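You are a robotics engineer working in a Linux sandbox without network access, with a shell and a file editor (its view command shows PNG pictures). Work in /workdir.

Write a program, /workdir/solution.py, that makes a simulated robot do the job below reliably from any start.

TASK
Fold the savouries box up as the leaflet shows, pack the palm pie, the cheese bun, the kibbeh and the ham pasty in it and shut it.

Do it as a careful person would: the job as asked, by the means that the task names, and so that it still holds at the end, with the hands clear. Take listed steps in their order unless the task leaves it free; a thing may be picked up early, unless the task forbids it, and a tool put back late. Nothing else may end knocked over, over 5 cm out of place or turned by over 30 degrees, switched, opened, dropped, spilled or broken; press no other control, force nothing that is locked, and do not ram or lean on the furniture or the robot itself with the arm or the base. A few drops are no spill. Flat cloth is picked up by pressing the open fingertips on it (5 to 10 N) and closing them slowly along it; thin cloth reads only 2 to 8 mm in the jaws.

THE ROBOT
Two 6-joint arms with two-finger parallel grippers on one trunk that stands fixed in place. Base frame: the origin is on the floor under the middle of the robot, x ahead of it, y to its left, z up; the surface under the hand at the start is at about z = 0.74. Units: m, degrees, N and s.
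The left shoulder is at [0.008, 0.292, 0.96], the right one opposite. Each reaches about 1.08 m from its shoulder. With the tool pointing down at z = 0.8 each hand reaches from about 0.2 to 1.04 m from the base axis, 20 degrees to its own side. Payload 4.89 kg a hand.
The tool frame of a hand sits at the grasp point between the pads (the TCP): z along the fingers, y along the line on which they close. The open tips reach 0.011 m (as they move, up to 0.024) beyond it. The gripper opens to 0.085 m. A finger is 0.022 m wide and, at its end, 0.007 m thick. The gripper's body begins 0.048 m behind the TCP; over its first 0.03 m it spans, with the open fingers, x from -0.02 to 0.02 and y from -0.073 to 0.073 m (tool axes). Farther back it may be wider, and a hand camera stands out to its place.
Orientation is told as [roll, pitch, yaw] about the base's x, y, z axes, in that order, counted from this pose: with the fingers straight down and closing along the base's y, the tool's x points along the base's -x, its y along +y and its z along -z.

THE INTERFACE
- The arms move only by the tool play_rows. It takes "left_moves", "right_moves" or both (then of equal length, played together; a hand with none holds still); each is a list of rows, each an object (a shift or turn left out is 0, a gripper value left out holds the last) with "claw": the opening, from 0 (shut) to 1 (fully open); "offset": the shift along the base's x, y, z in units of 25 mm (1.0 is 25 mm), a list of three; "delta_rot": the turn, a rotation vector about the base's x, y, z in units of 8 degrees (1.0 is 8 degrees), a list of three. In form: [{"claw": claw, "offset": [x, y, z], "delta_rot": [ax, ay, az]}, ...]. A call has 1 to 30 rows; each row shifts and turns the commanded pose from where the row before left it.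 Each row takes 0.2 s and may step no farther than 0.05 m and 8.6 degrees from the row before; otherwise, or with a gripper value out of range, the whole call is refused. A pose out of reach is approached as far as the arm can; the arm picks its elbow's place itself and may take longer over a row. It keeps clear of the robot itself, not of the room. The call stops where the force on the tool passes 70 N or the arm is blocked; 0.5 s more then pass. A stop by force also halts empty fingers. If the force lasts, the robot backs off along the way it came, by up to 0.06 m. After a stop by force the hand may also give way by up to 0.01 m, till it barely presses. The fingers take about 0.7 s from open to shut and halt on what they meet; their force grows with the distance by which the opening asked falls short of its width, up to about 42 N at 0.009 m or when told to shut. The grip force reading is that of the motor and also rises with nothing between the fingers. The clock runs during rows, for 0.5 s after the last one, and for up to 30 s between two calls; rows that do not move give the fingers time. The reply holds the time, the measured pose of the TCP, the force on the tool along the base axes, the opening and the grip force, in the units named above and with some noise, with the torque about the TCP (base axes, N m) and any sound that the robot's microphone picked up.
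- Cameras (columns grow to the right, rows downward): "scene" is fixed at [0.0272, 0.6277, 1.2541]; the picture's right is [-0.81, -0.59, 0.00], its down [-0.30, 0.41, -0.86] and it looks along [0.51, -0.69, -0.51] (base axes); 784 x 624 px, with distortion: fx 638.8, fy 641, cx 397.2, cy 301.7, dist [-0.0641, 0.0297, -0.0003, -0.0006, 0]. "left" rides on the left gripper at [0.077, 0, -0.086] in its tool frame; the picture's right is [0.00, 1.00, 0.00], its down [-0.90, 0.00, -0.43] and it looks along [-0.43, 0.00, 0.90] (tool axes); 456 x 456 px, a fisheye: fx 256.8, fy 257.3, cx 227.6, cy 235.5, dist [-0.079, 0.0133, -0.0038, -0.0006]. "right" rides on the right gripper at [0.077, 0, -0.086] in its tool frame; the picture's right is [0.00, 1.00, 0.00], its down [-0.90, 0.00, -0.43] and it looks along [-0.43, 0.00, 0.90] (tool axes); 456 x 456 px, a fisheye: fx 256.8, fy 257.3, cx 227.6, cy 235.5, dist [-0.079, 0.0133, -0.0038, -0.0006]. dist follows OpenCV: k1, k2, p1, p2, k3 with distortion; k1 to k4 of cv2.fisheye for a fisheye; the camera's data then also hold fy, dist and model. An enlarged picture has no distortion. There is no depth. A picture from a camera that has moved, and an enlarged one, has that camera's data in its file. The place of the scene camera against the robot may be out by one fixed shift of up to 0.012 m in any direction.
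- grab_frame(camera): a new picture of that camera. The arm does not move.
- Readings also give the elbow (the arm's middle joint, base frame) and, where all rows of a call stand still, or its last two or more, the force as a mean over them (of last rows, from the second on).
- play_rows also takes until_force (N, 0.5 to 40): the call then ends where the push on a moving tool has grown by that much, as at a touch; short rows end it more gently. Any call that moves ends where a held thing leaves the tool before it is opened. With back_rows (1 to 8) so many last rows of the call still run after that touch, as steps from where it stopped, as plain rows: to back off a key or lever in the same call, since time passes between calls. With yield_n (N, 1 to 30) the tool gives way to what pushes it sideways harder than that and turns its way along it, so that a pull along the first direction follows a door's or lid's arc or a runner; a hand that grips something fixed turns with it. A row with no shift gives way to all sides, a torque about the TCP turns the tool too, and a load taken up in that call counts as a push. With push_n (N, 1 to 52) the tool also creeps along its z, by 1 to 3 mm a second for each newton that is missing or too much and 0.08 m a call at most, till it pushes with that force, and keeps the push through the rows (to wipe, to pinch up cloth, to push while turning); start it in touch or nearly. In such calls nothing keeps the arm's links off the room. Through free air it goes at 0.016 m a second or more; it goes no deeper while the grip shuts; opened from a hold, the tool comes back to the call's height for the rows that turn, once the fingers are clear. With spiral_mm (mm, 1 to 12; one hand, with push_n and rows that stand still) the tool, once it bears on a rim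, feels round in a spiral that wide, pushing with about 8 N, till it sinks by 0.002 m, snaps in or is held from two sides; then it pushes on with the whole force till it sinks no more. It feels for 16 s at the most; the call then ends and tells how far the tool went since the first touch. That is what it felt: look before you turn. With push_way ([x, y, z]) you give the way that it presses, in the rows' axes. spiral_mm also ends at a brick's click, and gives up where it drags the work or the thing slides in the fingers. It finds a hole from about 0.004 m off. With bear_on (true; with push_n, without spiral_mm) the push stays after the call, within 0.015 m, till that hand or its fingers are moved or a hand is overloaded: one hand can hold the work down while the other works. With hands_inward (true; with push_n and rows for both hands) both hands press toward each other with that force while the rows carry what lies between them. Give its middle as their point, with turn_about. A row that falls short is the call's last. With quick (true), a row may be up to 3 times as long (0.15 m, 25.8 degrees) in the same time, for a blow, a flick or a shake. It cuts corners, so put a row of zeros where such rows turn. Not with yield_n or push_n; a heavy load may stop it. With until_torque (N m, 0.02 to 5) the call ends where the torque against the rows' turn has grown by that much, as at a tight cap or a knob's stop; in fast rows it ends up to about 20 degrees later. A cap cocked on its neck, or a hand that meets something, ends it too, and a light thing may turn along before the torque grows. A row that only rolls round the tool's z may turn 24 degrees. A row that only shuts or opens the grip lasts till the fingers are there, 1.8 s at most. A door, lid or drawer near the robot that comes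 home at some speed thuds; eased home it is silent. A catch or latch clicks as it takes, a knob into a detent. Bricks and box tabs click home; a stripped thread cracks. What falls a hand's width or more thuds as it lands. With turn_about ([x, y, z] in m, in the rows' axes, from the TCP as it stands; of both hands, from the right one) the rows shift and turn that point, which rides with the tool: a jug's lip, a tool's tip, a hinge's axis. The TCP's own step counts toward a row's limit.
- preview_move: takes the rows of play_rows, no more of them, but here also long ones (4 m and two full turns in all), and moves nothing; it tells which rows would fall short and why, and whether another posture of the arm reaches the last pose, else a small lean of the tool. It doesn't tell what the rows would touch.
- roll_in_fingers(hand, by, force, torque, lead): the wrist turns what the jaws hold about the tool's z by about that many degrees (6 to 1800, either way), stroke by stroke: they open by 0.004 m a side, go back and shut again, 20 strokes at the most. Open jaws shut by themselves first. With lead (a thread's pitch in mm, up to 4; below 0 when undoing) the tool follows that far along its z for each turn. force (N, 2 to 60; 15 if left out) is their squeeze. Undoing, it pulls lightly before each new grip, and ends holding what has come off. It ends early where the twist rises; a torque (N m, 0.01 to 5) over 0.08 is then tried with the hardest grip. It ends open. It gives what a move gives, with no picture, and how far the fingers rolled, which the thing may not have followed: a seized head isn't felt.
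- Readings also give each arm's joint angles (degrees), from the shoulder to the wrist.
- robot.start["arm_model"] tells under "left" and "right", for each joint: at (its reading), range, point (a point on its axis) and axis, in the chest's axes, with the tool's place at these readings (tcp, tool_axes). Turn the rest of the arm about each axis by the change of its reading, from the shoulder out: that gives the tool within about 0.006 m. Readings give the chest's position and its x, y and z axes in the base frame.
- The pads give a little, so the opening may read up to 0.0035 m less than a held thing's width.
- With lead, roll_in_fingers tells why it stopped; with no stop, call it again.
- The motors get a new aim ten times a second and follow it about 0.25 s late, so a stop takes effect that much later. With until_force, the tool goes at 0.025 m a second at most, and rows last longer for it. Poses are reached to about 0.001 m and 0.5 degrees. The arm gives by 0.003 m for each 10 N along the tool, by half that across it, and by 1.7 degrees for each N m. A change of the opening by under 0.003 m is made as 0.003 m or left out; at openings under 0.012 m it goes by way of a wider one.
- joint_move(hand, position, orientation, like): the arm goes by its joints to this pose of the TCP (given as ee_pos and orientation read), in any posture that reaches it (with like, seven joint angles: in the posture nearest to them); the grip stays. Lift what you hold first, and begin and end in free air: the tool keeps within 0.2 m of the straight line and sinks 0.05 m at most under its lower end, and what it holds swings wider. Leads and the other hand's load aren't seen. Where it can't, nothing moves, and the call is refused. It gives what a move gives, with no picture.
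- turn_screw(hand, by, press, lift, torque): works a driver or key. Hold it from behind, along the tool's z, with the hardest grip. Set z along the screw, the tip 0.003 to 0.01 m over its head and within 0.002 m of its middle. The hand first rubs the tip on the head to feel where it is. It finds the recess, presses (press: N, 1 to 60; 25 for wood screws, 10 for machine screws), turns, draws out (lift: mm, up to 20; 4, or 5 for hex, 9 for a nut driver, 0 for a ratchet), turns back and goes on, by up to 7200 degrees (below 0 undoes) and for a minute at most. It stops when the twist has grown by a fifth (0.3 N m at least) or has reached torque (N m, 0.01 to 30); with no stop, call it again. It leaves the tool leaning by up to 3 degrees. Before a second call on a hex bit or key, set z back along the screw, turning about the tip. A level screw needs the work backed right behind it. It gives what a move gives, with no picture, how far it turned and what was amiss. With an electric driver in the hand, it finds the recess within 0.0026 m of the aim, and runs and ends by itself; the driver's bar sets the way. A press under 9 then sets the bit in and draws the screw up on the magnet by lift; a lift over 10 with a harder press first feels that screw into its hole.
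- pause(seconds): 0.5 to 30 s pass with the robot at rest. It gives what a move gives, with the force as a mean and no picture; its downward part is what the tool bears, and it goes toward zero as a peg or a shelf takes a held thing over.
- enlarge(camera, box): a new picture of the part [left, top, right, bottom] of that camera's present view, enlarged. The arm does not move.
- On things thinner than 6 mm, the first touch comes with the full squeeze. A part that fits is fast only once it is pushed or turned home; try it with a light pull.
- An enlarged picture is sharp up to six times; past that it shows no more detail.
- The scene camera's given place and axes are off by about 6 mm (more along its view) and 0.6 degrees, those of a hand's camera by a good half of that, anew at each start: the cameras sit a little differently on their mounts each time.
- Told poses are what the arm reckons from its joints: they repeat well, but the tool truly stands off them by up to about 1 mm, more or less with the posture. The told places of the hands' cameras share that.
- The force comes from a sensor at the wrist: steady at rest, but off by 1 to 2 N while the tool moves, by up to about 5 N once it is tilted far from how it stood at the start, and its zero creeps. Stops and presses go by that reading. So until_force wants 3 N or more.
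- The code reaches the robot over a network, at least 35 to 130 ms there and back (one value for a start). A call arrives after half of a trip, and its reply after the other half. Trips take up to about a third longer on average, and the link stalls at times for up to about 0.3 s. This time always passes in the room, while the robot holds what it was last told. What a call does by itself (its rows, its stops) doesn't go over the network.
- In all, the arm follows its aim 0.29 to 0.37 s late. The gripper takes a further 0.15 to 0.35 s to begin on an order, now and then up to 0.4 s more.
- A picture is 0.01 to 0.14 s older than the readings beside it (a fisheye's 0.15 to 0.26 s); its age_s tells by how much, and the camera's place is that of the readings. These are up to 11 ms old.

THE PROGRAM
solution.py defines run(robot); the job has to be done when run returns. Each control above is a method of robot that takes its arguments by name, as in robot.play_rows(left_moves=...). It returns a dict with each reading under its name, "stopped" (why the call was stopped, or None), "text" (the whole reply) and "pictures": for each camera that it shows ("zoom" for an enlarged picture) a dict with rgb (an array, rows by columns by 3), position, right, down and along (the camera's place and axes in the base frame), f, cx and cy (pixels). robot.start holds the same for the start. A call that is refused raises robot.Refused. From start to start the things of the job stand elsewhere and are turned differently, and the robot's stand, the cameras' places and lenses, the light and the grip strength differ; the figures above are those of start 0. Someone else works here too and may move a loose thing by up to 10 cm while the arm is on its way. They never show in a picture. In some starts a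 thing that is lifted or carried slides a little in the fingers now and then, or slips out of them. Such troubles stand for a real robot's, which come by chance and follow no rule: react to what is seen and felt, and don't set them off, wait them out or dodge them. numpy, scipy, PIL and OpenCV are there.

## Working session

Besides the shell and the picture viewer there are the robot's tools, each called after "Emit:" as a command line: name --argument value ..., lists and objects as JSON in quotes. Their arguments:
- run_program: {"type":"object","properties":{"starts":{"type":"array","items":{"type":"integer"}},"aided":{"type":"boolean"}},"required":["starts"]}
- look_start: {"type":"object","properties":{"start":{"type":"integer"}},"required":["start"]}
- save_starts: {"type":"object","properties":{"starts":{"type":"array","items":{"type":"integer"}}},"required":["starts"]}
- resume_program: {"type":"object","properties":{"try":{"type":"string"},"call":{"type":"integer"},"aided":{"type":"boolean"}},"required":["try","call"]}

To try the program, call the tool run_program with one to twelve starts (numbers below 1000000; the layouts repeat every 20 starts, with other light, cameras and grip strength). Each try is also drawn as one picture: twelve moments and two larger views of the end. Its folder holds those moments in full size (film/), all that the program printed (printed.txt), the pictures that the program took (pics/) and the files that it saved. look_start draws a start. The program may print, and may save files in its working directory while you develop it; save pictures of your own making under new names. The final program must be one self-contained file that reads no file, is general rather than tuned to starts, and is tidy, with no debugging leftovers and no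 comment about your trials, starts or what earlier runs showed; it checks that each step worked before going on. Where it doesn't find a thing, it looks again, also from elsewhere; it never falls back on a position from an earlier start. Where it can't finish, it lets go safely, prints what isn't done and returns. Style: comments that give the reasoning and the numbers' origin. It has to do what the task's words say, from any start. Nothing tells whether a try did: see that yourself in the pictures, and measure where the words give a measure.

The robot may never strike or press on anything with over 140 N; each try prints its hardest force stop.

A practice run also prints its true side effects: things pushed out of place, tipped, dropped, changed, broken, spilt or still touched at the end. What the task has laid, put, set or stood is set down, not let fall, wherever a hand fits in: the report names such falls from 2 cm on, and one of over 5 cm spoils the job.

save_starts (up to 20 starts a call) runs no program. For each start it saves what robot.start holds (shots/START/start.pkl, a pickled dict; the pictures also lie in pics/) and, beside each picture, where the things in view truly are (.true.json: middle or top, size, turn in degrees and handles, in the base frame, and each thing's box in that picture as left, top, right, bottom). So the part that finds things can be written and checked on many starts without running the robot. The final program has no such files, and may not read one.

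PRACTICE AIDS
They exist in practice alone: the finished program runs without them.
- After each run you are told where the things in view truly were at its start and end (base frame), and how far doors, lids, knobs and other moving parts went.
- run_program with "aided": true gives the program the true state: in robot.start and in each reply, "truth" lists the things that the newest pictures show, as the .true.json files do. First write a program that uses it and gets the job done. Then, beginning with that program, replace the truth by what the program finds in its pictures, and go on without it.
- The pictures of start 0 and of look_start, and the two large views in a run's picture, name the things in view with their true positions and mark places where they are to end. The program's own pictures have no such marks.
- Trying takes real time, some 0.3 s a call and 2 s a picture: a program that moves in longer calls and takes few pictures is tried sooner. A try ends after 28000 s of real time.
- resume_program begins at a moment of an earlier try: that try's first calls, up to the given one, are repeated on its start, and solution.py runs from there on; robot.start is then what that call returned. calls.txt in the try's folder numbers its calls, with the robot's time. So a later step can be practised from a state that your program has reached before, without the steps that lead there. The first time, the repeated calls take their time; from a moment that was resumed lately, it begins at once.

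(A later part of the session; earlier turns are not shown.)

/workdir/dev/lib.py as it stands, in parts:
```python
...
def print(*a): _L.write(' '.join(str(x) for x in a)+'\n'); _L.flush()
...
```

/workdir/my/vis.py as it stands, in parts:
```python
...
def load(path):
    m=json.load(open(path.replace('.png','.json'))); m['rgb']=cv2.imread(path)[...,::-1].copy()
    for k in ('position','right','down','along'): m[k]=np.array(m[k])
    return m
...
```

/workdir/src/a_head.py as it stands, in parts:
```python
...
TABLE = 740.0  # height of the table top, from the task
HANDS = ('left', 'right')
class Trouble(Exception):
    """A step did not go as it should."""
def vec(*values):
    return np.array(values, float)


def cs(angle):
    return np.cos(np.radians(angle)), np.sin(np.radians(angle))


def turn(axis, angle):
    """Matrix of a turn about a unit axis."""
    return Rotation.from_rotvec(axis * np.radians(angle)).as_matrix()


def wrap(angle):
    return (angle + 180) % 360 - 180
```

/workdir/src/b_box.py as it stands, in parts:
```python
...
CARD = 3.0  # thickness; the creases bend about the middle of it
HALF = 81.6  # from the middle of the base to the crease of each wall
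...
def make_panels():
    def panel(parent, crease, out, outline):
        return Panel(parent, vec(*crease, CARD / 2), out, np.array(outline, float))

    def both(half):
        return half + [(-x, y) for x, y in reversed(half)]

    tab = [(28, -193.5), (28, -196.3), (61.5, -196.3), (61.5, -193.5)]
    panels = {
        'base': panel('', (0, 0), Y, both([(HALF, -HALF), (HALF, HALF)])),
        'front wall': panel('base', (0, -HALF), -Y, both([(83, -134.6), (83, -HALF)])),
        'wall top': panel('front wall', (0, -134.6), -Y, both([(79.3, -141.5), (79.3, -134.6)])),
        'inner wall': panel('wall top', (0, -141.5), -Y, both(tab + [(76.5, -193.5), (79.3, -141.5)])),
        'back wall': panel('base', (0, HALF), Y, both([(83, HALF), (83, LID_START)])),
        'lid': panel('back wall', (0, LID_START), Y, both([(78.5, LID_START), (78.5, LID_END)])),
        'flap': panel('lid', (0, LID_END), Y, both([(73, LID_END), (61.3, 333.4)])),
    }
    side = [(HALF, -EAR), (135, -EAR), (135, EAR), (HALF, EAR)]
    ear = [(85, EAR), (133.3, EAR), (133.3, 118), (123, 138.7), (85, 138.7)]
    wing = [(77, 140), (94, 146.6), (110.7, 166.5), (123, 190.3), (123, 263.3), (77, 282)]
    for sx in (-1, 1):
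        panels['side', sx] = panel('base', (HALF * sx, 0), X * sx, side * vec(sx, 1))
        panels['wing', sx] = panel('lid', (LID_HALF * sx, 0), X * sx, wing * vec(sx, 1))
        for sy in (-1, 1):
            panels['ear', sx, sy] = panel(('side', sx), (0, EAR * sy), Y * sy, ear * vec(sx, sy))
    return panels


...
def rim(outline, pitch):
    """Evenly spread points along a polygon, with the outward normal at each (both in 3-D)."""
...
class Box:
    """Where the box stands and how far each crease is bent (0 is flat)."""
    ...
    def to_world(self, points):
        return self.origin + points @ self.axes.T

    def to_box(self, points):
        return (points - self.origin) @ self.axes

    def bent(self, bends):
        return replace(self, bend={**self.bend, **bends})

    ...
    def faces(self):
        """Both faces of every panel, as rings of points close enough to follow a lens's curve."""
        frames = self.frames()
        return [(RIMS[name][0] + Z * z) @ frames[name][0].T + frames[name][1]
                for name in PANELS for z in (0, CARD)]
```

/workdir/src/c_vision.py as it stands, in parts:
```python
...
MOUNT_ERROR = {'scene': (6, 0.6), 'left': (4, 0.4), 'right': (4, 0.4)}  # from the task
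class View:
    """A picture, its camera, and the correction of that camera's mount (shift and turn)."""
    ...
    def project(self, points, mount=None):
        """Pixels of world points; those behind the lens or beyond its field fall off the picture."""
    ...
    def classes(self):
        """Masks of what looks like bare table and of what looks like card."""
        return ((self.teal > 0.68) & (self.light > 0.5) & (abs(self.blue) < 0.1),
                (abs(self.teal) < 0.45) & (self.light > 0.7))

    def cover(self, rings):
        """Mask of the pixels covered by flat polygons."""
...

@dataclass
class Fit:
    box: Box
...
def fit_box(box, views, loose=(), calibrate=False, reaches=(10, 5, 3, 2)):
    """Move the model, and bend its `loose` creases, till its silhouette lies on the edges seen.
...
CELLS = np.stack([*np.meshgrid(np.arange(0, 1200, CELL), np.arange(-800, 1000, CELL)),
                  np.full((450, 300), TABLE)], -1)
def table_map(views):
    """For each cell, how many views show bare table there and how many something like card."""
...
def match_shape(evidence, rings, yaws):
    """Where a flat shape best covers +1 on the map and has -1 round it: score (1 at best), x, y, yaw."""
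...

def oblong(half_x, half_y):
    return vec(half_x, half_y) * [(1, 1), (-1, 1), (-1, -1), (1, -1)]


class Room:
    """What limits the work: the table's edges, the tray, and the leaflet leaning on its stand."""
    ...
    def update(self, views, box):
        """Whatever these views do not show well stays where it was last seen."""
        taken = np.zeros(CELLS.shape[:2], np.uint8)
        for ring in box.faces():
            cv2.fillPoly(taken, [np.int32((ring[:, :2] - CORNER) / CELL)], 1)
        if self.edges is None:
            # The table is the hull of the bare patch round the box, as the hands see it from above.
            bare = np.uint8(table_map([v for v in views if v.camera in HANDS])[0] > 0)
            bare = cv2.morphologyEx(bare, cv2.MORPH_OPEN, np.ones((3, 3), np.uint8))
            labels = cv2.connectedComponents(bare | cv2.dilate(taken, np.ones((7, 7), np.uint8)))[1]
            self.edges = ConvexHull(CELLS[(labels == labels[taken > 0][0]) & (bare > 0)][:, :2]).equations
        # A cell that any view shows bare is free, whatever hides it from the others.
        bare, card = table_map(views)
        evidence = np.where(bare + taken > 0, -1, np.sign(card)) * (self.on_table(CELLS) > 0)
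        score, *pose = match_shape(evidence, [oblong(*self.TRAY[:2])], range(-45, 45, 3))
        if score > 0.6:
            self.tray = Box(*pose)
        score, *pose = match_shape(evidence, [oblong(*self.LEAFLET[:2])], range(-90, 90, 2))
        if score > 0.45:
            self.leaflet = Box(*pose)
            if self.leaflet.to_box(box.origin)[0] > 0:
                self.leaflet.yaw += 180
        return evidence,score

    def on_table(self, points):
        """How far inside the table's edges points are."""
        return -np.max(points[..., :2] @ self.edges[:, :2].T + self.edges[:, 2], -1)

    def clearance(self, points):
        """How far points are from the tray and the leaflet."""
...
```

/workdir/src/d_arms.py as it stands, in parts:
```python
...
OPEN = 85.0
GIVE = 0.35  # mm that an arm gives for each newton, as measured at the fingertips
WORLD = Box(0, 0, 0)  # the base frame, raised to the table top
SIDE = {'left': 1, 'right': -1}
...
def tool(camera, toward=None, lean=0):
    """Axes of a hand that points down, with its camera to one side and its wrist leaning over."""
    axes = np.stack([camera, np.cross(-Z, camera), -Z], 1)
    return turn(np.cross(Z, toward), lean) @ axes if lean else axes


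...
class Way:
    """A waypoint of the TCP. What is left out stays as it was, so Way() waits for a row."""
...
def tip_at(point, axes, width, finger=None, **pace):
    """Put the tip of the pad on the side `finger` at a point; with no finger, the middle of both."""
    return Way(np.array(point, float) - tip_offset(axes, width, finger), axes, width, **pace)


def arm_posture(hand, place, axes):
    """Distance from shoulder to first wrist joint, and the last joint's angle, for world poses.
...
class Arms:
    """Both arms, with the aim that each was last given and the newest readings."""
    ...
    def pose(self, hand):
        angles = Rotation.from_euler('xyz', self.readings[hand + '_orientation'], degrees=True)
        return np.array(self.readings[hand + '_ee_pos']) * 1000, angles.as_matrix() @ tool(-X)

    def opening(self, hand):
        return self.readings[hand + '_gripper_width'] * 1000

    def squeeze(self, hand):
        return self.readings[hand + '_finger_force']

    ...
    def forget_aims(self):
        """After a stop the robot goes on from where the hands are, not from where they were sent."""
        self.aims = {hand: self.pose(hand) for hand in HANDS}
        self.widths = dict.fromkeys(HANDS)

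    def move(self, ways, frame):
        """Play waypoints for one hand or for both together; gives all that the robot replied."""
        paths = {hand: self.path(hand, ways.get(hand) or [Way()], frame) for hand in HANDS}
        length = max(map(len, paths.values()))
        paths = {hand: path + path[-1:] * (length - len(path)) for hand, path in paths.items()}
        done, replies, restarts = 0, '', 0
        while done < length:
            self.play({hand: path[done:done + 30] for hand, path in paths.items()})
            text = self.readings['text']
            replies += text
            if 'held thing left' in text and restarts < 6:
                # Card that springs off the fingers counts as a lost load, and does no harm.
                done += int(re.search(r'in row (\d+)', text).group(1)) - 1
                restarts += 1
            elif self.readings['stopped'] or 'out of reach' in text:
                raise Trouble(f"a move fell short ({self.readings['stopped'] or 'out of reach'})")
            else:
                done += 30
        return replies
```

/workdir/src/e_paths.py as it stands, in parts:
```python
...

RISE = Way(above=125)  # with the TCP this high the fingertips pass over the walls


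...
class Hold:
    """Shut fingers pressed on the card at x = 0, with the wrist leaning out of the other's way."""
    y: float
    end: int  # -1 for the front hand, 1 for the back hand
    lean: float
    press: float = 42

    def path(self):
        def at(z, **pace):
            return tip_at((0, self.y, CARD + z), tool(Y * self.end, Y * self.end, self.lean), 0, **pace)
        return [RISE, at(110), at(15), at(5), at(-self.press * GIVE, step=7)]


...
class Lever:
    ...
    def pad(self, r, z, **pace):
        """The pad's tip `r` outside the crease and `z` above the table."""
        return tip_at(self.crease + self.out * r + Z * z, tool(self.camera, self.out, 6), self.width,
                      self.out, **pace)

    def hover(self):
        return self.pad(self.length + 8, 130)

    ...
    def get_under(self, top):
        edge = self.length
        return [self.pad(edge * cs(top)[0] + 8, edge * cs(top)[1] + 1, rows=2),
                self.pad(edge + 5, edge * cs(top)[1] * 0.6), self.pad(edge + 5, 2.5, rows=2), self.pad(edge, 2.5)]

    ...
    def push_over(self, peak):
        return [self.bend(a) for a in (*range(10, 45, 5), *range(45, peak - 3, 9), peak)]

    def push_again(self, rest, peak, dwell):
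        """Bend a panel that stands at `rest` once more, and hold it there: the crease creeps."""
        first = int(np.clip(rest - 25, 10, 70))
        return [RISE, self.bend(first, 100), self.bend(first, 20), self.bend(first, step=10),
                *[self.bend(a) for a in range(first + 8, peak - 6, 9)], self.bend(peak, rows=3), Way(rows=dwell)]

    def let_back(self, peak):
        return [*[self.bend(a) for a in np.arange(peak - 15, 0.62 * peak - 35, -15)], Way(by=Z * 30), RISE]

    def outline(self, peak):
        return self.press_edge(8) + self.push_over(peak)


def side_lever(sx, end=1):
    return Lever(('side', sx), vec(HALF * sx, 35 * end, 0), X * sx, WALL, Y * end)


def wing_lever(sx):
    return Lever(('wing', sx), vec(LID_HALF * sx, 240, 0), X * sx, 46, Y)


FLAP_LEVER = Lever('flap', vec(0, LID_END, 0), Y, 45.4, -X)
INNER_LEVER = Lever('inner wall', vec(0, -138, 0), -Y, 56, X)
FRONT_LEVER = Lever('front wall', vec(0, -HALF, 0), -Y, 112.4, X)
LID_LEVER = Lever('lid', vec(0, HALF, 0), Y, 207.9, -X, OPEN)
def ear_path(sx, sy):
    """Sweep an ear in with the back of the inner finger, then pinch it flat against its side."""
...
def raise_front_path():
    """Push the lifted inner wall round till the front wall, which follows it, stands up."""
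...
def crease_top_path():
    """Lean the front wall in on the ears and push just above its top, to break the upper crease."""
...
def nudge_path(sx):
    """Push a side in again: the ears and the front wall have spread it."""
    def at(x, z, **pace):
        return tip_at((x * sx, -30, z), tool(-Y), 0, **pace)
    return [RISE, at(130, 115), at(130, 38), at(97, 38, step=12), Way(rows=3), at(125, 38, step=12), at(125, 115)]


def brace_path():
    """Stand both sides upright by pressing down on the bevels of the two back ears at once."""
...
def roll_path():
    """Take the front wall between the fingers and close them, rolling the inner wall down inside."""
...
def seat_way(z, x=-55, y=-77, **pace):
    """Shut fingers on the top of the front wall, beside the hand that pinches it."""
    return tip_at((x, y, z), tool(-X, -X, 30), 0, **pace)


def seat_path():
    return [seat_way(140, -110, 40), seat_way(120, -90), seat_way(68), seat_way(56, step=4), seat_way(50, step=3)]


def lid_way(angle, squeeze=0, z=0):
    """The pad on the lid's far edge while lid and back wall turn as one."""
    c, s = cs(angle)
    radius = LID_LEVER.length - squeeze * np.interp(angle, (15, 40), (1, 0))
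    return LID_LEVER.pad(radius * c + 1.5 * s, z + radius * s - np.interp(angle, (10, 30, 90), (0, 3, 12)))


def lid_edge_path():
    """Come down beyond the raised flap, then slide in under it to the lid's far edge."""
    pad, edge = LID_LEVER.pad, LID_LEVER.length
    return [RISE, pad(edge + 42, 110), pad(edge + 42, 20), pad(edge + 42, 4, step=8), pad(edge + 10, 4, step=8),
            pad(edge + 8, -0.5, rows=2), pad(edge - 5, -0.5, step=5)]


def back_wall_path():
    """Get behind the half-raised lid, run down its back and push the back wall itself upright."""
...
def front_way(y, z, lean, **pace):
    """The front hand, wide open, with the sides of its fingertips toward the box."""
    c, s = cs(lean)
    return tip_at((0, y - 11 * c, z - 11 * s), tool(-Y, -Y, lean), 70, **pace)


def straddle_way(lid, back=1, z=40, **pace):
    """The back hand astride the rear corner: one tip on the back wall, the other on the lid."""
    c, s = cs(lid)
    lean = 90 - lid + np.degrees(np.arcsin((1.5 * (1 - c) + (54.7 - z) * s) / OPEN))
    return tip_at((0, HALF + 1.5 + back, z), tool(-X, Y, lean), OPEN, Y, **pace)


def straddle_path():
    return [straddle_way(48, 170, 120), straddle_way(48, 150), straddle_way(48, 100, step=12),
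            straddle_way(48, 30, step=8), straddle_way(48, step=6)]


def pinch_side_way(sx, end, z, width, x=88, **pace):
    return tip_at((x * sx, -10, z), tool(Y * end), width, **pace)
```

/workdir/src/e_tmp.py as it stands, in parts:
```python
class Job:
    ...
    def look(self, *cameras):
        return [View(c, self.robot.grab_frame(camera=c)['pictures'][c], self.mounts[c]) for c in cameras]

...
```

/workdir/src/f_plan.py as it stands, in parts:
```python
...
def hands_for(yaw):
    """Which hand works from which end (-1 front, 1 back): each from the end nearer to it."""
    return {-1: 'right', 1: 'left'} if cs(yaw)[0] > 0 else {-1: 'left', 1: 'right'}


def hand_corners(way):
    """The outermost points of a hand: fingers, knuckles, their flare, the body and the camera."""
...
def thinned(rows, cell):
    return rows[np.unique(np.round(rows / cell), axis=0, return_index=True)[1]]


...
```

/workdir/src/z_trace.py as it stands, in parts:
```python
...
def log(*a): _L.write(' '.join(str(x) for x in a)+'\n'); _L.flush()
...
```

```bash
cd /workdir && python3 - <<'E'
s=open('src/e_paths.py').read()
s=s.replace('''RISE = Way(above=125)  # with the TCP this high the fingertips pass over the walls
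''','''FRONT, BACK = -1, 1
RISE = Way(above=125)  # with the TCP this high the fingertips pass over the walls


def park(end, away=0):
    """Above its own end of the box, where a hand's camera sees all of it."""
    return [Way(above=170), Way(vec(0, {FRONT: -140 - away, BACK: 260}[end], 190), tool(Y * end), OPEN)]
''')
s=s.replace("    end: int  # -1 for the front hand, 1 for the back hand\n","    end: int\n")
s=s.replace('''    def path(self):
        def at(z, **pace):
            return tip_at((0, self.y, CARD + z), tool(Y * self.end, Y * self.end, self.lean), 0, **pace)
        return [RISE, at(110), at(15), at(5), at(-self.press * GIVE, step=7)]
''','''    def at(self, z, **pace):
        return tip_at((0, self.y, CARD + z), tool(Y * self.end, Y * self.end, self.lean), 0, **pace)

    def path(self):
        return [self.at(125), self.at(15), self.at(5), self.at(-self.press * GIVE, step=7)]


FRONT_HOLD, BACK_HOLD = Hold(-45, FRONT, 22), Hold(40, BACK, 30)
LID_HOLD, BASE_HOLD = Hold(165, FRONT, 22), Hold(0, FRONT, 15, 35)
''')
s=s.replace("def side_lever(sx, end=1):","def side_lever(sx, end):")
s=s.replace('''    return [seat_way(140, -110, 40), seat_way(120, -90), seat_way(68), seat_way(56, step=4), seat_way(50, step=3)]''',
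'''    return [Way(by=Z * 20, step=8), RISE, tip_at((-50, 70, 105), tool(-X), 0), seat_way(78, -58, -10),
            seat_way(70), seat_way(56, step=4), seat_way(50, step=3), Way()]''')
s=s.replace('''def pinch_side_way(sx, end, z, width, x=88, **pace):
    return tip_at((x * sx, -10, z), tool(Y * end), width, **pace)''','''def side_grip_way(sx, end, z=22, width=2, **pace):
    """Fingers round the middle of a raised side: the one handle that the flat card offers."""
    return tip_at((HALF * sx, -10, z), tool(Y * end), width, **pace)''')
open('src/e_paths.py','w').write(s)

s=open('src/f_plan.py').read()
s=s.replace('''    """Which hand works from which end (-1 front, 1 back): each from the end nearer to it."""
    return {-1: 'right', 1: 'left'} if cs(yaw)[0] > 0 else {-1: 'left', 1: 'right'}''','''    """Which hand works from which end of the box: each from the end nearer to it."""
    return {FRONT: 'right', BACK: 'left'} if cs(yaw)[0] > 0 else {FRONT: 'left', BACK: 'right'}''')
a=s.index("@dataclass\nclass Needs")
s=s[:a]+'''def card_points(box):
    """Points round all the panels as they are bent now, in the box frame."""
    return thinned(box.to_box(np.vstack(box.faces()[::2])), 14)


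def placed(points, poses):
    """Points of the box frame in the world, for each of many poses (x, y, yaw)."""
    c, s = (v[:, None] for v in cs(poses[:, 2]))
    x, y, z = points.T
    return np.stack([poses[:, :1] + c * x - s * y, poses[:, 1:2] + s * x + c * y, TABLE + z + 0 * c], -1)


@dataclass
class Needs:
    """What a step needs: the waypoints of the hand at each end, and table under part of the card."""
    ways: dict
    borne_to: float = HALF  # the card has to lie on the table from the front crease to this y

    def margin(self, room, box, poses):
        """For poses (x, y, yaw) of the box, the mm to spare at the tightest spot."""
        borne = np.array([(x, y, 0) for x in (-60, 60) for y in (-HALF, self.borne_to)])
        margin = room.on_table(placed(borne, poses)).min(1)
        turns, corners = Rotation.from_euler('z', poses[:, 2:], degrees=True).as_matrix(), []
        for end, ways in self.ways.items():
            ways = [way for way in ways if way.place is not None]
            ways = list({tuple(np.round(way.place / 12)): way for way in ways}.values())
            near = np.flatnonzero(margin > -30)
            tcp = placed(np.array([way.place for way in ways]), poses[near])
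            stretch, twist = arm_posture(hands_for(box.yaw)[end], tcp, turns[near, None] @ [way.axes for way in ways])
            # The wrist meets the shoulder under 160, the arm is straight at 817, the last joint
            # stops at 175, and the arms' shelf ends about 200 ahead of the base.
            spare = [stretch - 160, (805 - stretch) / 2, (173 - abs(twist)) * 3, tcp[..., 0] - 230]
            margin[near] = np.minimum(margin[near], np.min(spare, (0, 2)))
            corners += [corner for way in ways for corner in hand_corners(way)]
        # The card may lie closer to other things than a hand may pass them.
        for points, bonus in ((thinned(np.array(corners), 14), 0), (card_points(box), 10)):
            near = np.flatnonzero(margin > -10)
            margin[near] = np.minimum(margin[near], room.clearance(placed(points, poses[near])).min(1) + bonus)
        return margin


def best_place(room, box, needs):
    """A pose, and its margin, that serves as many of the coming steps as any and can be slid to."""
    here = vec(box.x, box.y, box.yaw)
    square = 180 * round(box.yaw / 180)
    poses = np.array([(x, y, square + yaw) for x in range(330, 720, 10) for y in range(-150, 500, 15)
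                      for yaw in range(-35, 36, 5)], float)
    margin = needs[0].margin(room, box, poses)
    for later in needs[1:]:
        keep = margin > 18
        both = np.minimum(margin[keep], later.margin(room, box, poses[keep]))
        if both.max(initial=0) <= 18:
            break
        poses, margin = poses[keep], both
    # The arms keep clear of each other most easily when the box lies square before them.
    worth = (np.minimum(margin, 32) - 0.15 * abs(poses[:, 2] - square)
             - 0.02 * np.linalg.norm((poses - here) * (1, 1, 2), axis=1))
    points = card_points(box)
    for index in np.argsort(-worth)[:400]:
        gaps = room.clearance(placed(points, np.linspace(here, poses[index], 12))).min(1)
        if gaps.min() > min(gaps[0] - 1, 5):
            return Box(*poses[index], box.bend), margin[index]
    return box, -np.inf


'''
open('src/f_plan.py','w').write(s)

s=open('src/c_vision.py').read()
s=s.replace("        return evidence,score\n","")
s=s.replace('''def oblong(half_x''','''def sweep_crease(box, name, views, others):
    """The bend of one crease that best explains which pixels show card and which show table.

    This finds a panel that is too far from where it was expected for its edges to be paired.
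    `others` are outlines of other pale things, which are to be no evidence.
    """
    angles = np.arange(0, 121, 6)
    worth = -0.5 * abs(angles - box.bend.get(name, 0))
    for view in views:
        bare, card = view.classes()
        evidence = (card.astype(np.int8) - bare) * (view.cover(others) == 0)
        worth += [np.sum(evidence[view.cover(box.bent({name: a}).faces()) > 0]) for a in angles]
    return box.bent({name: angles[worth.argmax()]})


def share_on_bare(box, views):
    """The share of the model that lies where the pictures show bare table: near 0 if it is right."""
    inside = [view.classes()[0][cv2.erode(view.cover(box.faces()), np.ones((5, 5), np.uint8)) > 0] for view in views]
    return np.concatenate(inside + [[True]]).mean()


def search_box(box, view):
    """Find the box anywhere on the table, from the shape that it hides as seen from one camera."""
    cast = [box.to_box(view.place + (ring - view.place) * (view.place[2] - TABLE) / (view.place[2] - ring[:, 2:]))
            for ring in box.faces()]
    bare, card = table_map([view])
    return Box(*match_shape(card - bare, cast, box.yaw + np.arange(-60, 61, 4))[1:], box.bend)


def oblong(half_x''')
s=s.replace('''    def on_table(self''','''    def outlines(self):
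        """The tray and the leaflet's board, as rings of points."""
        tray, board = rim(oblong(*self.TRAY[:2]) * 1.1, 30)[0], rim(oblong(*self.LEAFLET[:2]) * 1.05, 30)[0]
        raised = board + Z * np.minimum((board[:, :1] + self.LEAFLET[0]) * 2, self.LEAFLET[2])
        return [self.tray.to_world(tray), self.leaflet.to_world(board), self.leaflet.to_world(raised)]

    def on_table(self''')
s+='''# Typical (teal, blue, light) of each thing in the pictures, measured with the table as reference.
COLOURS = {'table': (1, 0, 1), 'card': (0, -0.03, 1.5), 'shade': (0, 0, 0.75), 'hand': (0, 0, 0.3),
           'orange': (-1.4, -0.8, 0.95), 'yellow': (-0.57, -0.38, 1.35), 'brown': (-1.06, -0.27, 0.48)}


@dataclass(frozen=True)
class Food:
    name: str
    colour: str
    length: float
    width: float
    waist: float  # the height above its foot at which it is widest
    touch: float  # the opening at which the pads first meet it
    slot: tuple  # x, y and the way of its long axis in the box

    @property
    def round(self):
        return self.length < self.width + 5


# The slots leave 9 mm between the things, the opened fingers and the room that wings and flap take.
FOODS = (Food('palm pie', 'orange', 54, 53, 21, 51, (27, -23, 47)),
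         Food('cheese bun', 'yellow', 45, 45, 14, 43.5, (25, 35, 75)),
         Food('kibbeh', 'brown', 62, 33, 14, 32.7, (-33, -32, 52)),
         Food('ham pasty', 'orange', 62, 37, 10, 36.8, (-32, 30, 51)))


def colour_masks(view):
    seen = np.stack([view.teal, 1.5 * view.blue, np.log(view.light + 0.02)], -1)
    typical = [(teal, 1.5 * blue, np.log(light)) for teal, blue, light in COLOURS.values()]
    nearest = np.argmin([np.sum((seen - colour) ** 2, -1) for colour in typical], 0)
    return {name: nearest == number for number, name in enumerate(COLOURS)}


def find_food(view, food, foot, room):
    """Where a thing whose foot is at this height lies, with x along its length; None if not seen."""
    mask, level = colour_masks(view)[food.colour], Z * (foot + food.waist)
    evidence = (2 * view.at(mask, view.project(CELLS + level)) - 1) * (room.on_table(CELLS) > 0)
    half = vec(food.length, food.width) / 2
    score, *pose = match_shape(evidence, [np.stack(cs(np.arange(0, 360, 15)), 1) * half],
                               [0] if food.round else range(0, 180, 15))
    if score < 0.55:
        return None
    place = Box(*pose)
    grid = np.stack([*np.mgrid[-42:43, -42:43], np.zeros((85, 85))], -1)
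    within = np.sum((grid[..., :2] / (half + 7)) ** 2, -1) < 1
    for _ in range(3):
        points = place.to_world(grid) + level
        points = points[within & (view.at(mask, view.project(points)) > 0.5)][:, :2]
        spreads, axes = np.linalg.eigh(np.cov(points.T))
        place = Box(*points.mean(0), np.degrees(np.arctan2(axes[1, 1], axes[0, 1])))
    # An ellipse is four standard deviations across. Its width tells the pasty from the pie.
    return place if abs(4 * np.sqrt(spreads[0]) - food.width) < 8 else None


'''
open('src/c_vision.py','w').write(s)
E
rm src/e_tmp.py
cat > src/g_job.py <<'E'
# ----------------------------------------------------------------------------------------------
# The job. Each step looks at what is still to do, does it and checks it, so it can be repeated.
# ----------------------------------------------------------------------------------------------

FRONT_PANELS = ('front wall', 'wall top', 'inner wall')
SIDES = (('side', -1), ('side', 1))
GRIP_HEIGHT = 7.5  # of the fingertips above a savoury's foot: the knuckles then clear the walls


@dataclass
class Step:
    name: str
    do: object
    needs: Needs


class Job:
    def __init__(self, robot):
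        self.robot, self.arms, self.room = robot, Arms(robot), Room()
        self.mounts = {camera: np.zeros(6) for camera in MOUNT_ERROR}
        self.box = None
        self.hands = {}  # the hand at each end of the box
        self.firm = set()  # creases that are locked at a right angle
        self.holding = None  # the Hold that is in force
        self.attempt = 0  # how often the present step has failed

    # ---- moving and looking

    def move(self, ways):
        return self.arms.move({self.hands[end]: path for end, path in ways.items()}, self.box)

    def force(self, end):
        return self.arms.force(self.hands[end], self.box)

    def bend(self, *names):
        return sum(self.box.bend.get(name, 0) for name in names)

    def look(self, *cameras):
        self.robot.pause(seconds=0.5)  # a picture is up to 0.26 s old and the arm 0.37 s late
        return [View(c, self.robot.grab_frame(camera=c)['pictures'][c], self.mounts[c]) for c in cameras]

    def survey(self):
        """Find the blank, correct the three cameras on it, and map what stands round it."""
        views = [View(c, picture, self.mounts[c]) for c, picture in self.robot.start['pictures'].items()]
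        for middle in (vec(480, 150), vec(520, 300), vec(520, 0)):
            bare, card = table_map(views)
            score, *pose = match_shape((card - bare) / np.maximum(card + bare, 1), WORLD.faces(), range(-180, 180, 4))
            found, wide, views = Box(*pose), views, []
            if score > 0.4:
                middle = found.to_world(70 * Y)[:2]
            for swing, ahead, apart, height in ((0, 0, 130, 250), (80, -20, 110, 210), (150, -40, 150, 230)):
                self.arms.move({hand: [Way(above=height),
                                       Way(vec(max(middle[0], 440) + ahead, middle[1] - 40 + side * apart, height),
                                           tool(turn(Z, -side * swing) @ -X), OPEN)]
                                for hand, side in SIDE.items()}, WORLD)
                views += self.look(*HANDS)
            views += self.look('scene')
            fit = fit_box(found, views, calibrate=True, reaches=(12, 8, 4, 2, 2))
            # Every view has to agree: the blank may have been moved between two of them.
            if fit.edges > 900 and max(share_on_bare(fit.box, [view]) for view in views[:-1]) < 0.02:
                self.box, self.hands = fit.box, hands_for(fit.box.yaw)
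                self.room.update(views + wide, self.box)
                if self.room.tray and self.room.leaflet:
                    return
            for mount in self.mounts.values():
                mount[:] = 0
        raise Trouble('the blank, the tray and the leaflet were not all found')

    def see(self, expected=None):
        """Bring the model up to date. `expected` gives the likely bends of creases just worked on."""
        expected = expected or {}
        for search in (False, True, True):
            if search:
                self.let_go()
                self.move({end: park(end) for end in self.hands})
            views = self.look('scene', *HANDS)
            box = self.box.bent(expected)
            starts = [search_box(box, view) for view in views[1:]] if search else [box]
            for box in starts:
                loose = [name for name, angle in box.bend.items() if angle and name not in self.firm]
                for name in expected:
                    box = sweep_crease(box, name, views, self.room.outlines())
                fit = fit_box(box, views, loose)
                if (fit.edges > 100 and max(fit.doubt['x'], fit.doubt['y']) < 1.5
                        and share_on_bare(fit.box, views[1:]) < 0.02):
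                    self.box = fit.box
                    return views
        raise Trouble('the box is not to be made out')

    def hold(self, hold, other):
        """Press the card to the table, while the other hand goes along the waypoints `other`."""
        while self.holding != hold:
            self.let_go()
            self.move({hold.end: [RISE, hold.at(125)], -hold.end: other})
            self.see()
            before = self.box
            self.move({hold.end: hold.path()})
            # The arm gives unevenly, so a plain press also pushes sideways: take that out.
            self.move({hold.end: [Way(by=(self.force(hold.end) - Z * hold.press) * (0.3, 0.3, GIVE))]})
            self.holding = hold
            if abs(self.force(hold.end)[2] - hold.press) > 12:
                raise Trouble('the holding hand does not press as it should')
            self.see()
            if np.linalg.norm(self.box.origin - before.origin) > 8:
                raise Trouble('the box moved under the holding hand')

    def let_go(self):
        if self.holding:
            hand, self.holding = self.hands[self.holding.end], None
            self.arms.move({hand: [Way(WORLD.to_box(self.arms.pose(hand)[0]) + Z * 2, step=8), RISE]}, WORLD)

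    def back_off(self):
        """Open both hands and lift them clear, from wherever they are."""
        self.holding = None
        self.arms.forget_aims()
        self.arms.move({hand: [Way(by=Z * 3, width=min(OPEN, self.arms.opening(hand) + 12)), Way(rows=4),
                               Way(above=190, step=20)] for hand in HANDS}, WORLD)

    # ---- placing the box

    def margin(self, needs, box=None):
        box = box or self.box
        return needs.margin(self.room, box, vec(box.x, box.y, box.yaw)[None])[0]

    def make_room(self, needs):
        """Slide the box to a better place if the next step would be cramped where it stands."""
        for _ in range(3):
            if self.margin(needs[0]) > 6 or max(map(self.bend, SIDES)) < 45:
                break
            goal, margin = best_place(self.room, self.box, needs)
            if margin < self.margin(needs[0]) + 5:
                break
            self.slide_to(goal)
        if self.margin(needs[0]) < -8:
            raise Trouble('there is no room to work round the box')

    def slide_to(self, goal):
        def worth(choice):
            sx, end = choice
            needs = Needs({end: [side_grip_way(sx, end, width=70)]})
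            return min(self.margin(needs), self.margin(needs, goal), 30) - 3 * end

        ends = (FRONT,) if self.bend('back wall') > 10 else (FRONT, BACK)  # a raised lid bars the back
        sx, end = max(((sx, end) for sx in (-1, 1) for end in ends if self.bend(('side', sx)) >= 45), key=worth)
        self.let_go()
        self.move({end: [RISE, side_grip_way(sx, end, 120, 70)], -end: park(-end, 60)})
        self.see()
        self.move({end: [side_grip_way(sx, end, 70, 70), side_grip_way(sx, end, width=70, step=15),
                         side_grip_way(sx, end, width=20, rows=3), Way(rows=3), side_grip_way(sx, end), Way(rows=5)]})
        if self.arms.squeeze(self.hands[end]) < 5:
            raise Trouble('the fingers did not get hold of the side')
        rows = int(2 + np.linalg.norm(goal.origin - self.box.origin) / 12 + abs(goal.yaw - self.box.yaw) / 4)
        self.box = replace(goal, bend=self.box.bend)
        self.move({end: [side_grip_way(sx, end, rows=rows), Way(rows=2), Way(width=20), Way(rows=3),
                         Way(width=70), Way(rows=4), Way(above=140, step=20)],
                   -end: [replace(park(-end, 60)[-1], rows=rows)]})
        self.see({('side', sx): self.bend(('side', sx))})

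    # ---- folding

    def press_edge(self, end, lever, path, depth):
        """Press the pad on a panel's edge. Gives the lever as felt, mm of squeeze a newton, and z."""
        self.move({end: path, -end: [Way(by=lever.out * 2)]})  # the holder leans against the push
        tip, push = self.arms.tip(self.hands[end], self.box, lever.out), self.force(end) @ lever.out
        beyond = (tip - lever.crease) @ lever.out - lever.length
        if push < 3 or abs(beyond) > 6:
            raise Trouble(f'the edge of {lever.name} is not where it was seen')
        return replace(lever, crease=lever.crease + lever.out * beyond), (beyond + depth) / max(push, 4), tip[2]

    def lift(self, end, lever, top=30):
        """Raise a flat panel by friction on its edge; 14.5 N is about twice what that takes."""
        lever, give, z = self.press_edge(end, lever, lever.press_edge(8), 8)
        self.move({end: lever.lift(top, give * (14.5 + 3 * self.attempt), z)})
        if self.force(end) @ lever.out < 5:
            raise Trouble(f'{lever.name} slipped off the pad')
        return lever

    def fold(self, hold, lever, peak, least, dwell=0):
        """Bend a panel to `peak` till it stays up by `least` degrees."""
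        end = -hold.end
        self.hold(hold, [RISE, lever.hover()])
        for _ in range(4):
            if self.bend(lever.name) >= least:
                return
            if self.bend(lever.name) < 12:
                felt = self.lift(end, lever)
                self.move({end: felt.get_under(30) + felt.push_over(peak) + [Way(rows=dwell + 1)] + felt.let_back(peak),
                           -end: [Way(rows=8), Way(by=-lever.out * 2, rows=8)]})
            else:
                self.move({end: lever.push_again(self.bend(lever.name), peak, 2 * dwell + 5) + lever.let_back(peak)})
            self.see({lever.name: least + 5})
        if self.bend(lever.name) < least - 6:
            raise Trouble(f'{lever.name} does not stay up')

    def fold_ears(self, hold):
        sy = -hold.end
        self.hold(hold, ear_path(-1, sy)[:2])
        for sx in (-1, 1):
            if self.bend(('ear', sx, sy)) < 65:
                self.move({sy: ear_path(sx, sy)})
                self.see({('side', sx): 66, ('ear', sx, sy): 91})
            if self.bend(('ear', sx, sy)) < 65:
                raise Trouble('an ear still stands out')

    def lock_front(self):
        """Raise the front wall, roll the inner wall down over the ears and press its tabs home."""
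        self.hold(BACK_HOLD, [Way(above=150), INNER_LEVER.hover()])
        if self.bend('front wall') < 25:
            self.lift(FRONT, INNER_LEVER, 45)
            self.move({FRONT: raise_front_path() + crease_top_path(), BACK: [Way(rows=8), Way(by=Y * 2, rows=8)]})
        elif self.bend('wall top', 'inner wall') < 80:
            self.move({FRONT: [FRONT_LEVER.pad(75, 130), FRONT_LEVER.pad(75, 55)] + crease_top_path()})
        self.see({'front wall': 60, 'wall top': 35, 'inner wall': 22})
        if self.bend('front wall') < 25:
            raise Trouble('the front wall did not come up')

        # The inner wall only passes between the sides while they stand upright.
        self.move({FRONT: nudge_path(-1) + nudge_path(1) + roll_path()[:2]})
        self.let_go()
        self.move({BACK: brace_path()[:2]})
        self.see({side: 73 for side in SIDES})
        self.move({BACK: brace_path()})
        self.move({FRONT: roll_path()})
        if not 6 < self.arms.opening(self.hands[FRONT]) < 14:  # wall, ears' gap and inner wall
            raise Trouble('the inner wall did not roll down')

        # The pinch keeps the tabs over their slots, and is eased so that they can sink.
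        heard = self.move({BACK: seat_path()}) + self.move({FRONT: [Way(width=11, rows=4), Way(rows=2)]})
        for z in (44, 40, 37):
            heard += self.move({BACK: [seat_way(z, step=3), Way()]})
            if heard.count('click') >= 2:
                break
        self.move({BACK: [seat_way(72, step=10), seat_way(78, -58, -10), tip_at((-50, 70, 105), tool(-X), 0)]})
        self.move({FRONT: [Way(width=30, rows=3), Way(width=70, rows=3), Way(by=Z * 90, step=20)] + park(FRONT),
                   BACK: park(BACK)})
        self.see({**dict.fromkeys(FRONT_PANELS, 90), **dict.fromkeys(SIDES, 91)})
        if self.bend('front wall') < 82:
            raise Trouble('the tabs of the inner wall did not catch')
        locked = [*FRONT_PANELS, *SIDES, ('ear', -1, FRONT), ('ear', 1, FRONT)]
        self.box, self.firm = self.box.bent(dict.fromkeys(locked, 90.5)), set(locked)

    def raise_lid(self):
        """Lift the lid's far edge to break both its creases, then stand the back wall up."""
        self.hold(BASE_HOLD, lid_edge_path()[:2])
        if self.bend('back wall', 'lid') < 15:
            _, give, z = self.press_edge(BACK, LID_LEVER, lid_edge_path(), 5)
            arc = [lid_way(a, give * (8 + 3 * self.attempt), z)
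                   for a in (*np.arange(1, 20, 1.5), *range(22, 50, 3), *range(53, 79, 5))]  # past 78 the hands meet
            self.move({BACK: arc + [Way(rows=3)] + [lid_way(a) for a in range(70, 24, -9)]
                       + [Way(by=Y * 30), Way(by=Z * 100)]})
            self.see({'back wall': 14, 'lid': 15})
        if self.bend('back wall', 'lid') < 15:
            raise Trouble('the lid did not come up')
        self.move({BACK: back_wall_path()})
        self.see({'back wall': 41, 'lid': 26})
        if self.bend('back wall', 'lid') < 50:
            raise Trouble('the lid does not stay up')

    def shut(self):
        """Fold the lid down with the wings inside the sides, tucking the flap behind the front."""
        self.let_go()
        self.move({FRONT: [RISE, front_way(-100, 110, 30)], BACK: park(BACK)})
        self.see()
        # The front hand stands as a stop, or the back hand would only push the box away.
        self.move({FRONT: [front_way(-92, 45, 30), front_way(-83.5, 42, 30, step=4)], BACK: straddle_path()})
        for lid in (58, 66):
            self.move({BACK: [straddle_way(lid, rows=4), Way()]})
            if self.force(BACK)[2] > 15:
                raise Trouble('a wing caught on a side')
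        self.move({FRONT: [front_way(-110, 45, 30, step=8), front_way(-112, 85, 0), front_way(-104, 85, 0), Way(),
                           front_way(-85, 68, 0, step=5), front_way(-70, 60, 0, step=4), front_way(-70, 53, 0, step=4)]})
        self.move({BACK: [straddle_way(72, rows=4), straddle_way(77, rows=4), Way(rows=3), straddle_way(77, 5, rows=2)]})
        self.move({FRONT: [front_way(-70, 59, 0, step=4), front_way(-82, 62, 5, step=4), front_way(-90, 110, 10, step=15)]})
        self.move({BACK: [straddle_way(86, 5, rows=4), Way()]})
        self.move({FRONT: [front_way(-45, 90, 10), front_way(-45, 61, 10, step=4), Way()]})
        self.move({BACK: [Way(by=vec(0, 10, 5), step=5), Way(by=vec(0, 60, 90))]})
        self.move({FRONT: [front_way(-45, 58, 10, step=3), Way(rows=4), Way(by=Z * 16, step=4)] + park(FRONT),
                   BACK: park(BACK)})
        self.robot.pause(seconds=3)  # a lid that is not caught takes a moment to spring up
        self.see({'back wall': 89, 'lid': 92, 'flap': 88, ('wing', -1): 95, ('wing', 1): 95})
        if self.bend('back wall', 'lid') < 176:
            raise Trouble('the lid does not stay shut')

    # ---- packing

    @property
    def packer(self):
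        return 'right' if self.room.tray.y < self.box.y else 'left'

    def slot(self, food):
        """A thing's place in the box, mirrored so that the hand's camera points to the robot."""
        x, y, yaw = food.slot
        if cs(self.box.yaw)[0] < 0:
            x, yaw = -x, 180 - yaw
        return Box(*self.box.to_world(vec(x, y, 0))[:2], self.box.yaw + yaw)

    def foot(self, place):
        """Height of what a thing at this place lies on: the tray, the base of the box or the table."""
        if max(abs(self.room.tray.to_box(place.origin))) < Room.TRAY[0]:
            return 4
        return CARD if max(abs(self.box.to_box(place.origin))) < HALF else 0

    def find(self, food):
        """Look for a savoury over the tray, then over the box, between the two, and from high up."""
        tray, box = self.room.tray.origin, self.box.origin
        for middle, height in ((tray, 150), (box, 230), ((tray + box) / 2, 250), (tray, 330)):
            self.arms.move({self.packer: [Way(above=height - 30),
                                          Way(WORLD.to_box(middle) + vec(15, 0, height), tool(-X), OPEN)]}, WORLD)
            view, = self.look(self.packer)
            place = find_food(view, food, CARD, self.room)
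            if place:
                return place, view
        raise Trouble(f'the {food.name} is not to be seen')

    def grip_frame(self, food, place, view):
        """Turn the frame of a savoury so that its -x is the best side for the hand's camera."""
        masks = colour_masks(view)
        others = [find_food(view, other, CARD, self.room) for other in FOODS if other != food]
        taken = view.at(masks['orange'] | masks['yellow'] | masks['brown'], view.project(CELLS + Z * 17)) > 0.5
        taken &= np.sum((place.to_box(CELLS)[..., :2] / (food.length / 2 + 6, food.width / 2 + 6)) ** 2, -1) > 1
        walls = self.box.to_world(card_points(self.box))
        things = np.vstack([CELLS[taken], walls[walls[:, 2] > TABLE + 10]])[:, :2]
        way = tip_at(Z * 11, tool(-X), food.width + 12)

        def worth(frame):
            fingers = frame.to_world(np.array([(x, side * (food.width / 2 + y), 0) for x in (-10, 0, 10)
                                               for y in (7, 19) for side in (-1, 1)]))
            gap = np.linalg.norm(fingers[:, None, :2] - things, axis=-1).min()
            twist = arm_posture(self.packer, frame.to_world(way.place), frame.axes @ way.axes)[1]
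            leaflet = self.room.clearance(frame.to_world(hand_corners(way) + Z * 40)).min()
            return min(gap, 14, leaflet, 165 - abs(twist)) - 0.02 * abs(wrap(frame.yaw - self.slot(food).yaw))

        return max((replace(place, yaw=place.yaw + a) for a in range(0, 360, 15 if food.round else 180)), key=worth)

    def close_gently(self, food):
        """Close by single millimetres till the grip reads 1.5 N, far under what leaves a dent."""
        for width in np.arange(food.touch + 2, food.touch - 6, -1):
            # The gripper makes no change under 3 mm, so each step starts from a little wider.
            self.arms.move({self.packer: [Way(width=width + 3.5), Way(rows=2), Way(width=width), Way(rows=3)]}, WORLD)
            if self.arms.squeeze(self.packer) >= 1.5:
                return
        raise Trouble(f'the fingers did not meet the {food.name}')

    def pick(self, food):
        hand, wide = self.packer, food.width + 12
        place, view = self.find(food)
        for _ in range(4):
            # The last look is from just above it, so that nothing has time to change.
            frame = self.grip_frame(food, place, view)
            self.arms.move({hand: [tip_at(Z * 100, tool(-X), wide), tip_at(Z * 58, tool(-X), wide)]}, frame)
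            view, = self.look(hand)
            place = find_food(view, food, self.foot(frame), self.room)
            if not place:
                place, view = self.find(food)
            elif np.linalg.norm(place.origin - frame.origin) < 6:
                break
        else:
            raise Trouble(f'the {food.name} does not stay in view')
        frame = replace(place, yaw=frame.yaw + (0 if food.round else wrap(2 * (place.yaw - frame.yaw)) / 2))
        self.arms.move({hand: [tip_at(Z * 45, tool(-X), wide),
                               tip_at(Z * (self.foot(frame) + GRIP_HEIGHT), tool(-X), wide, step=9)]}, frame)
        self.close_gently(food)
        return frame

    def carry(self, food, ways, frame):
        self.arms.move({self.packer: ways}, frame, loaded=True)
        if self.arms.squeeze(self.packer) < 0.5:
            raise Trouble(f'the {food.name} slipped out')

    def pack(self, food):
        hand = self.packer
        self.let_go()
        self.move({end: park(end, 130) for end in self.hands})
        start = self.pick(food)

        # Carry it low, round the lid if need be, and rise only to cross the wall.
        route = [self.box.to_box(start.origin), self.box.to_box(self.slot(food).origin)]
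        if route[0][1] > HALF:
            near = -190 * np.sign(cs(self.box.yaw)[0])
            route[1:1] = [vec(near, min(route[0][1], 250), 0), vec(near, 0, 0)]
        points = np.vstack([np.linspace(a, b, 2 + int(np.linalg.norm(b - a) / 18))[:-1] for a, b in zip(route, route[1:])])
        swing = wrap(self.slot(food).yaw - start.yaw)
        ways = [tip_at(point + Z * np.interp(max(abs(point)), (130, 170), (72, 48)),
                       tool(turn(Z, start.yaw - self.box.yaw + swing * share) @ -X), food.touch, step=18)
                for point, share in zip(points, np.linspace(0, 1, len(points)))]
        self.carry(food, [replace(way, width=None) for way in ways], self.box)

        def over(z, shift=0, **pace):
            return replace(tip_at(Z * z - shift, tool(-X), food.touch, **pace), width=None)

        self.carry(food, [over(72)], self.slot(food))
        view = self.see()[1 + HANDS.index(hand)]
        held = find_food(view, food, 72 - GRIP_HEIGHT, self.room)
        if not held:
            raise Trouble(f'the {food.name} is not in the hand')
        place, axes = self.arms.pose(hand)
        slid = X * ((place - held.origin) @ axes[:, 0])  # how far it has slid along the pads
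        self.carry(food, [over(72, slid), over(25, slid, step=12), over(CARD + GRIP_HEIGHT + 0.5, slid, step=5)],
                   self.slot(food))
        self.arms.move({hand: [Way(width=food.touch + 7), Way(rows=4), Way(by=Z * 35, step=9), Way(above=140)]}, WORLD)
        view, = self.look(hand)
        place = find_food(view, food, CARD, self.room)
        if not place or np.linalg.norm(place.origin - self.slot(food).origin) > 9:
            raise Trouble(f'the {food.name} does not lie in its place')

    # ---- the whole

    def steps(self):
        def folding(name, hold, lever, peak, least, dwell=0, borne_to=HALF):
            return Step(name, lambda: self.fold(hold, lever, peak, least, dwell),
                        Needs({hold.end: hold.path(), -hold.end: lever.outline(peak)}, borne_to))

        def side(sx, end):
            # Past 145 degrees the ears bear on the base and get bent backward.
            return folding('fold up a side', Hold(-45 * end, -end, 22), side_lever(sx, end), 156, 60)

        def ears(hold):
            return Step('turn in two ears', lambda: self.fold_ears(hold),
                        Needs({hold.end: hold.path(), -hold.end: ear_path(-1, -hold.end) + ear_path(1, -hold.end)}))

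        # The first side has to be folded where the blank lies, so it is the one with most room.
        sx, end = max(((sx, end) for sx in (-1, 1) for end in (FRONT, BACK)),
                      key=lambda choice: min(self.margin(side(*choice).needs), 20) + 4 * choice[1])
        front = Needs({BACK: BACK_HOLD.path() + brace_path() + seat_path(),
                       FRONT: INNER_LEVER.press_edge(8) + raise_front_path() + nudge_path(-1) + nudge_path(1) + roll_path()})
        lid = Needs({FRONT: BASE_HOLD.path(), BACK: lid_edge_path() + back_wall_path()})
        shut = Needs({FRONT: [front_way(-110, 45, 30), front_way(-70, 53, 0), *park(FRONT, 130)],
                      BACK: straddle_path() + [straddle_way(86)]})
        # Wings and flap are creased while the lid still lies flat and can be held down. The wings
        # must stay past upright to enter the sides. The flap must stay well short of it: its
        # spring against the inner wall is what keeps the lid shut.
        return [side(sx, end), side(-sx, BACK), ears(FRONT_HOLD), ears(BACK_HOLD),
                Step('lock the front wall', self.lock_front, front),
                *[folding('crease a wing', LID_HOLD, wing_lever(sx), 176, 96, 12, 260) for sx in (-1, 1)],
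                folding('crease the flap', LID_HOLD, FLAP_LEVER, 100, 36, 0, 280),
                Step('raise the lid', self.raise_lid, lid),
                *[Step(f'pack the {food.name}', lambda food=food: self.pack(food), shut) for food in FOODS],
                Step('shut the lid', self.shut, shut)]

    def work(self, steps):
        """Do the steps in order, taking each off the list when it is done."""
        while steps:
            for self.attempt in range(4):
                try:
                    if self.attempt:
                        self.back_off()
                        self.move({end: park(end) for end in self.hands})
                        self.see({name: angle for name, angle in self.box.bend.items() if name not in self.firm})
                    self.make_room([step.needs for step in steps])
                    steps[0].do()
                    break
                except Trouble as trouble:
                    print(f'{steps[0].name}: {trouble}')
            else:
                return
            steps.pop(0)


def run(robot):
    job = Job(robot)
    try:
        job.survey()
    except Trouble as trouble:
        print(f'Nothing is done: {trouble}')
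        return
    steps = job.steps()
    job.work(steps)
    if steps:
        job.back_off()
        print('Not done: ' + ', '.join(step.name for step in steps))
    else:
        print('The box is folded, packed and shut.')
E
python3 - <<'E'
s=open('/workdir/src/d_arms.py').read()
s=s.replace('''    def move(self, ways, frame):
        """Play waypoints for one hand or for both together; gives all that the robot replied."""''','''    def move(self, ways, frame, loaded=False):
        """Play waypoints for one hand or for both together; gives all that the robot replied."""''').replace("if 'held thing left' in text and restarts < 6:","if 'held thing left' in text and not loaded and restarts < 6:")
open('/workdir/src/d_arms.py','w').write(s)
s=open('/workdir/src/g_job.py').read()
s=s.replace("        others = [find_food(view, other, CARD, self.room) for other in FOODS if other != food]\n","")
open('/workdir/src/g_job.py','w').write(s)
E
cat > my/t5.py <<'E'
exec(open('/workdir/my/env.py').read())
RO=pickle.load(open('my/rooms.pkl','rb'))
AFTER=[None,{('side',-1):68,('side',1):68},{('ear',-1,1):90,('ear',1,1):90},{('ear',-1,-1):90,('ear',1,-1):90},{n:90 for n in FRONT_PANELS+SIDES},{('wing',-1):100},{('wing',1):100},{'flap':48},{'back wall':41,'lid':26},{},{},{},{},{}]
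for k in range(20):
    b,e,t,l=RO[k]; j=Job.__new__(Job); r=j.room=Room(); r.edges=e; r.tray=Box(*t); r.leaflet=Box(*l); j.box=Box(*b); t0=time.time()
    S=j.steps(); lev=[c.cell_contents for c in S[0].do.__closure__ if isinstance(c.cell_contents,Lever)][0]; out=f'{k} {np.int32(b)} {lev.name[1]},{int(lev.camera[1])}:'
    def slide(goal): global out; out+=f' [{goal.x:.0f},{goal.y:.0f},{goal.yaw:.0f}]'; j.box=goal
    j.slide_to=slide
    for i,s in enumerate(S):
        try: j.make_room([q.needs for q in S[i:]])
        except Trouble: out+=' !!'
        if i<9 or i==13: out+=f' {j.margin(s.needs):.0f}'
        j.box=j.box.bent(AFTER[i] if i else {lev.name:68})
    print(out,f'{time.time()-t0:.0f}s')
E
python3 my/t5.py
```

```text
0 [469 -33  24] -1,1: 19 19 19 19 [460,60,-10] 32 40 69 63 121 46 2s
1 [426 181  -3] 1,1: 7 7 [460,180,-10] 21 21 21 21 [450,180,0] 36 36 36 36 1s
2 [428 223  -6] 1,1: 55 [480,210,-5] 36 23 36 23 23 23 43 82 42 1s
3 [516  64  18] -1,1: 47 47 47 47 [520,120,-5] 33 67 69 69 89 67 1s
4 [435 197  41] -1,1: 73 73 21 [500,255,0] 21 19 20 20 20 38 59 1s
5 [463 300   6] 1,1: 51 [510,270,-5] 35 34 29 15 9 9 9 68 42 1s
6 [425 138  11] -1,1: 11 11 [490,210,-5] 34 57 40 34 40 40 97 42 1s
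7 [480 281 -47] -1,1: 40 66 33 46 [500,225,-5] 35 31 31 31 89 42 1s
8 [427  94 -12] -1,1: 65 75 38 49 61 8 87 87 87 67 0s
9 [528  41 -24] -1,1: 25 25 25 25 25 52 21 90 77 42 0s
10 [462 169  17] -1,1: 56 56 19 44 [490,195,-5] 49 32 46 46 103 109 1s
11 [ 418  319 -174] 1,1: 63 7 26 [420,180,-215] 35 33 [380,270,-180] 37 37 37 35 52 2s
12 [528 195 -27] -1,1: 27 27 26 26 34 31 31 31 72 42 0s
13 [571 190  -9] -1,1: 26 20 58 14 25 24 24 24 80 42 0s
14 [504 126  35] -1,1: 52 81 81 26 [520,180,0] 35 40 46 46 98 48 1s
15 [473 208  19] -1,1: 30 30 7 25 [500,225,-5] 30 31 31 31 77 42 1s
16 [541  90  -9] -1,1: 103 90 103 82 38 72 72 72 103 80 0s
17 [414 271 -20] 1,1: 62 [510,225,-15] 37 37 37 27 26 26 26 88 42 1s
18 [593 204  61] -1,1: 15 15 15 [530,180,0] 47 34 43 43 43 58 58 1s
19 [380 236  19] 1,1: 81 [470,150,5] 34 33 34 7 [550,60,25] 33 33 33 33 33 1s
```

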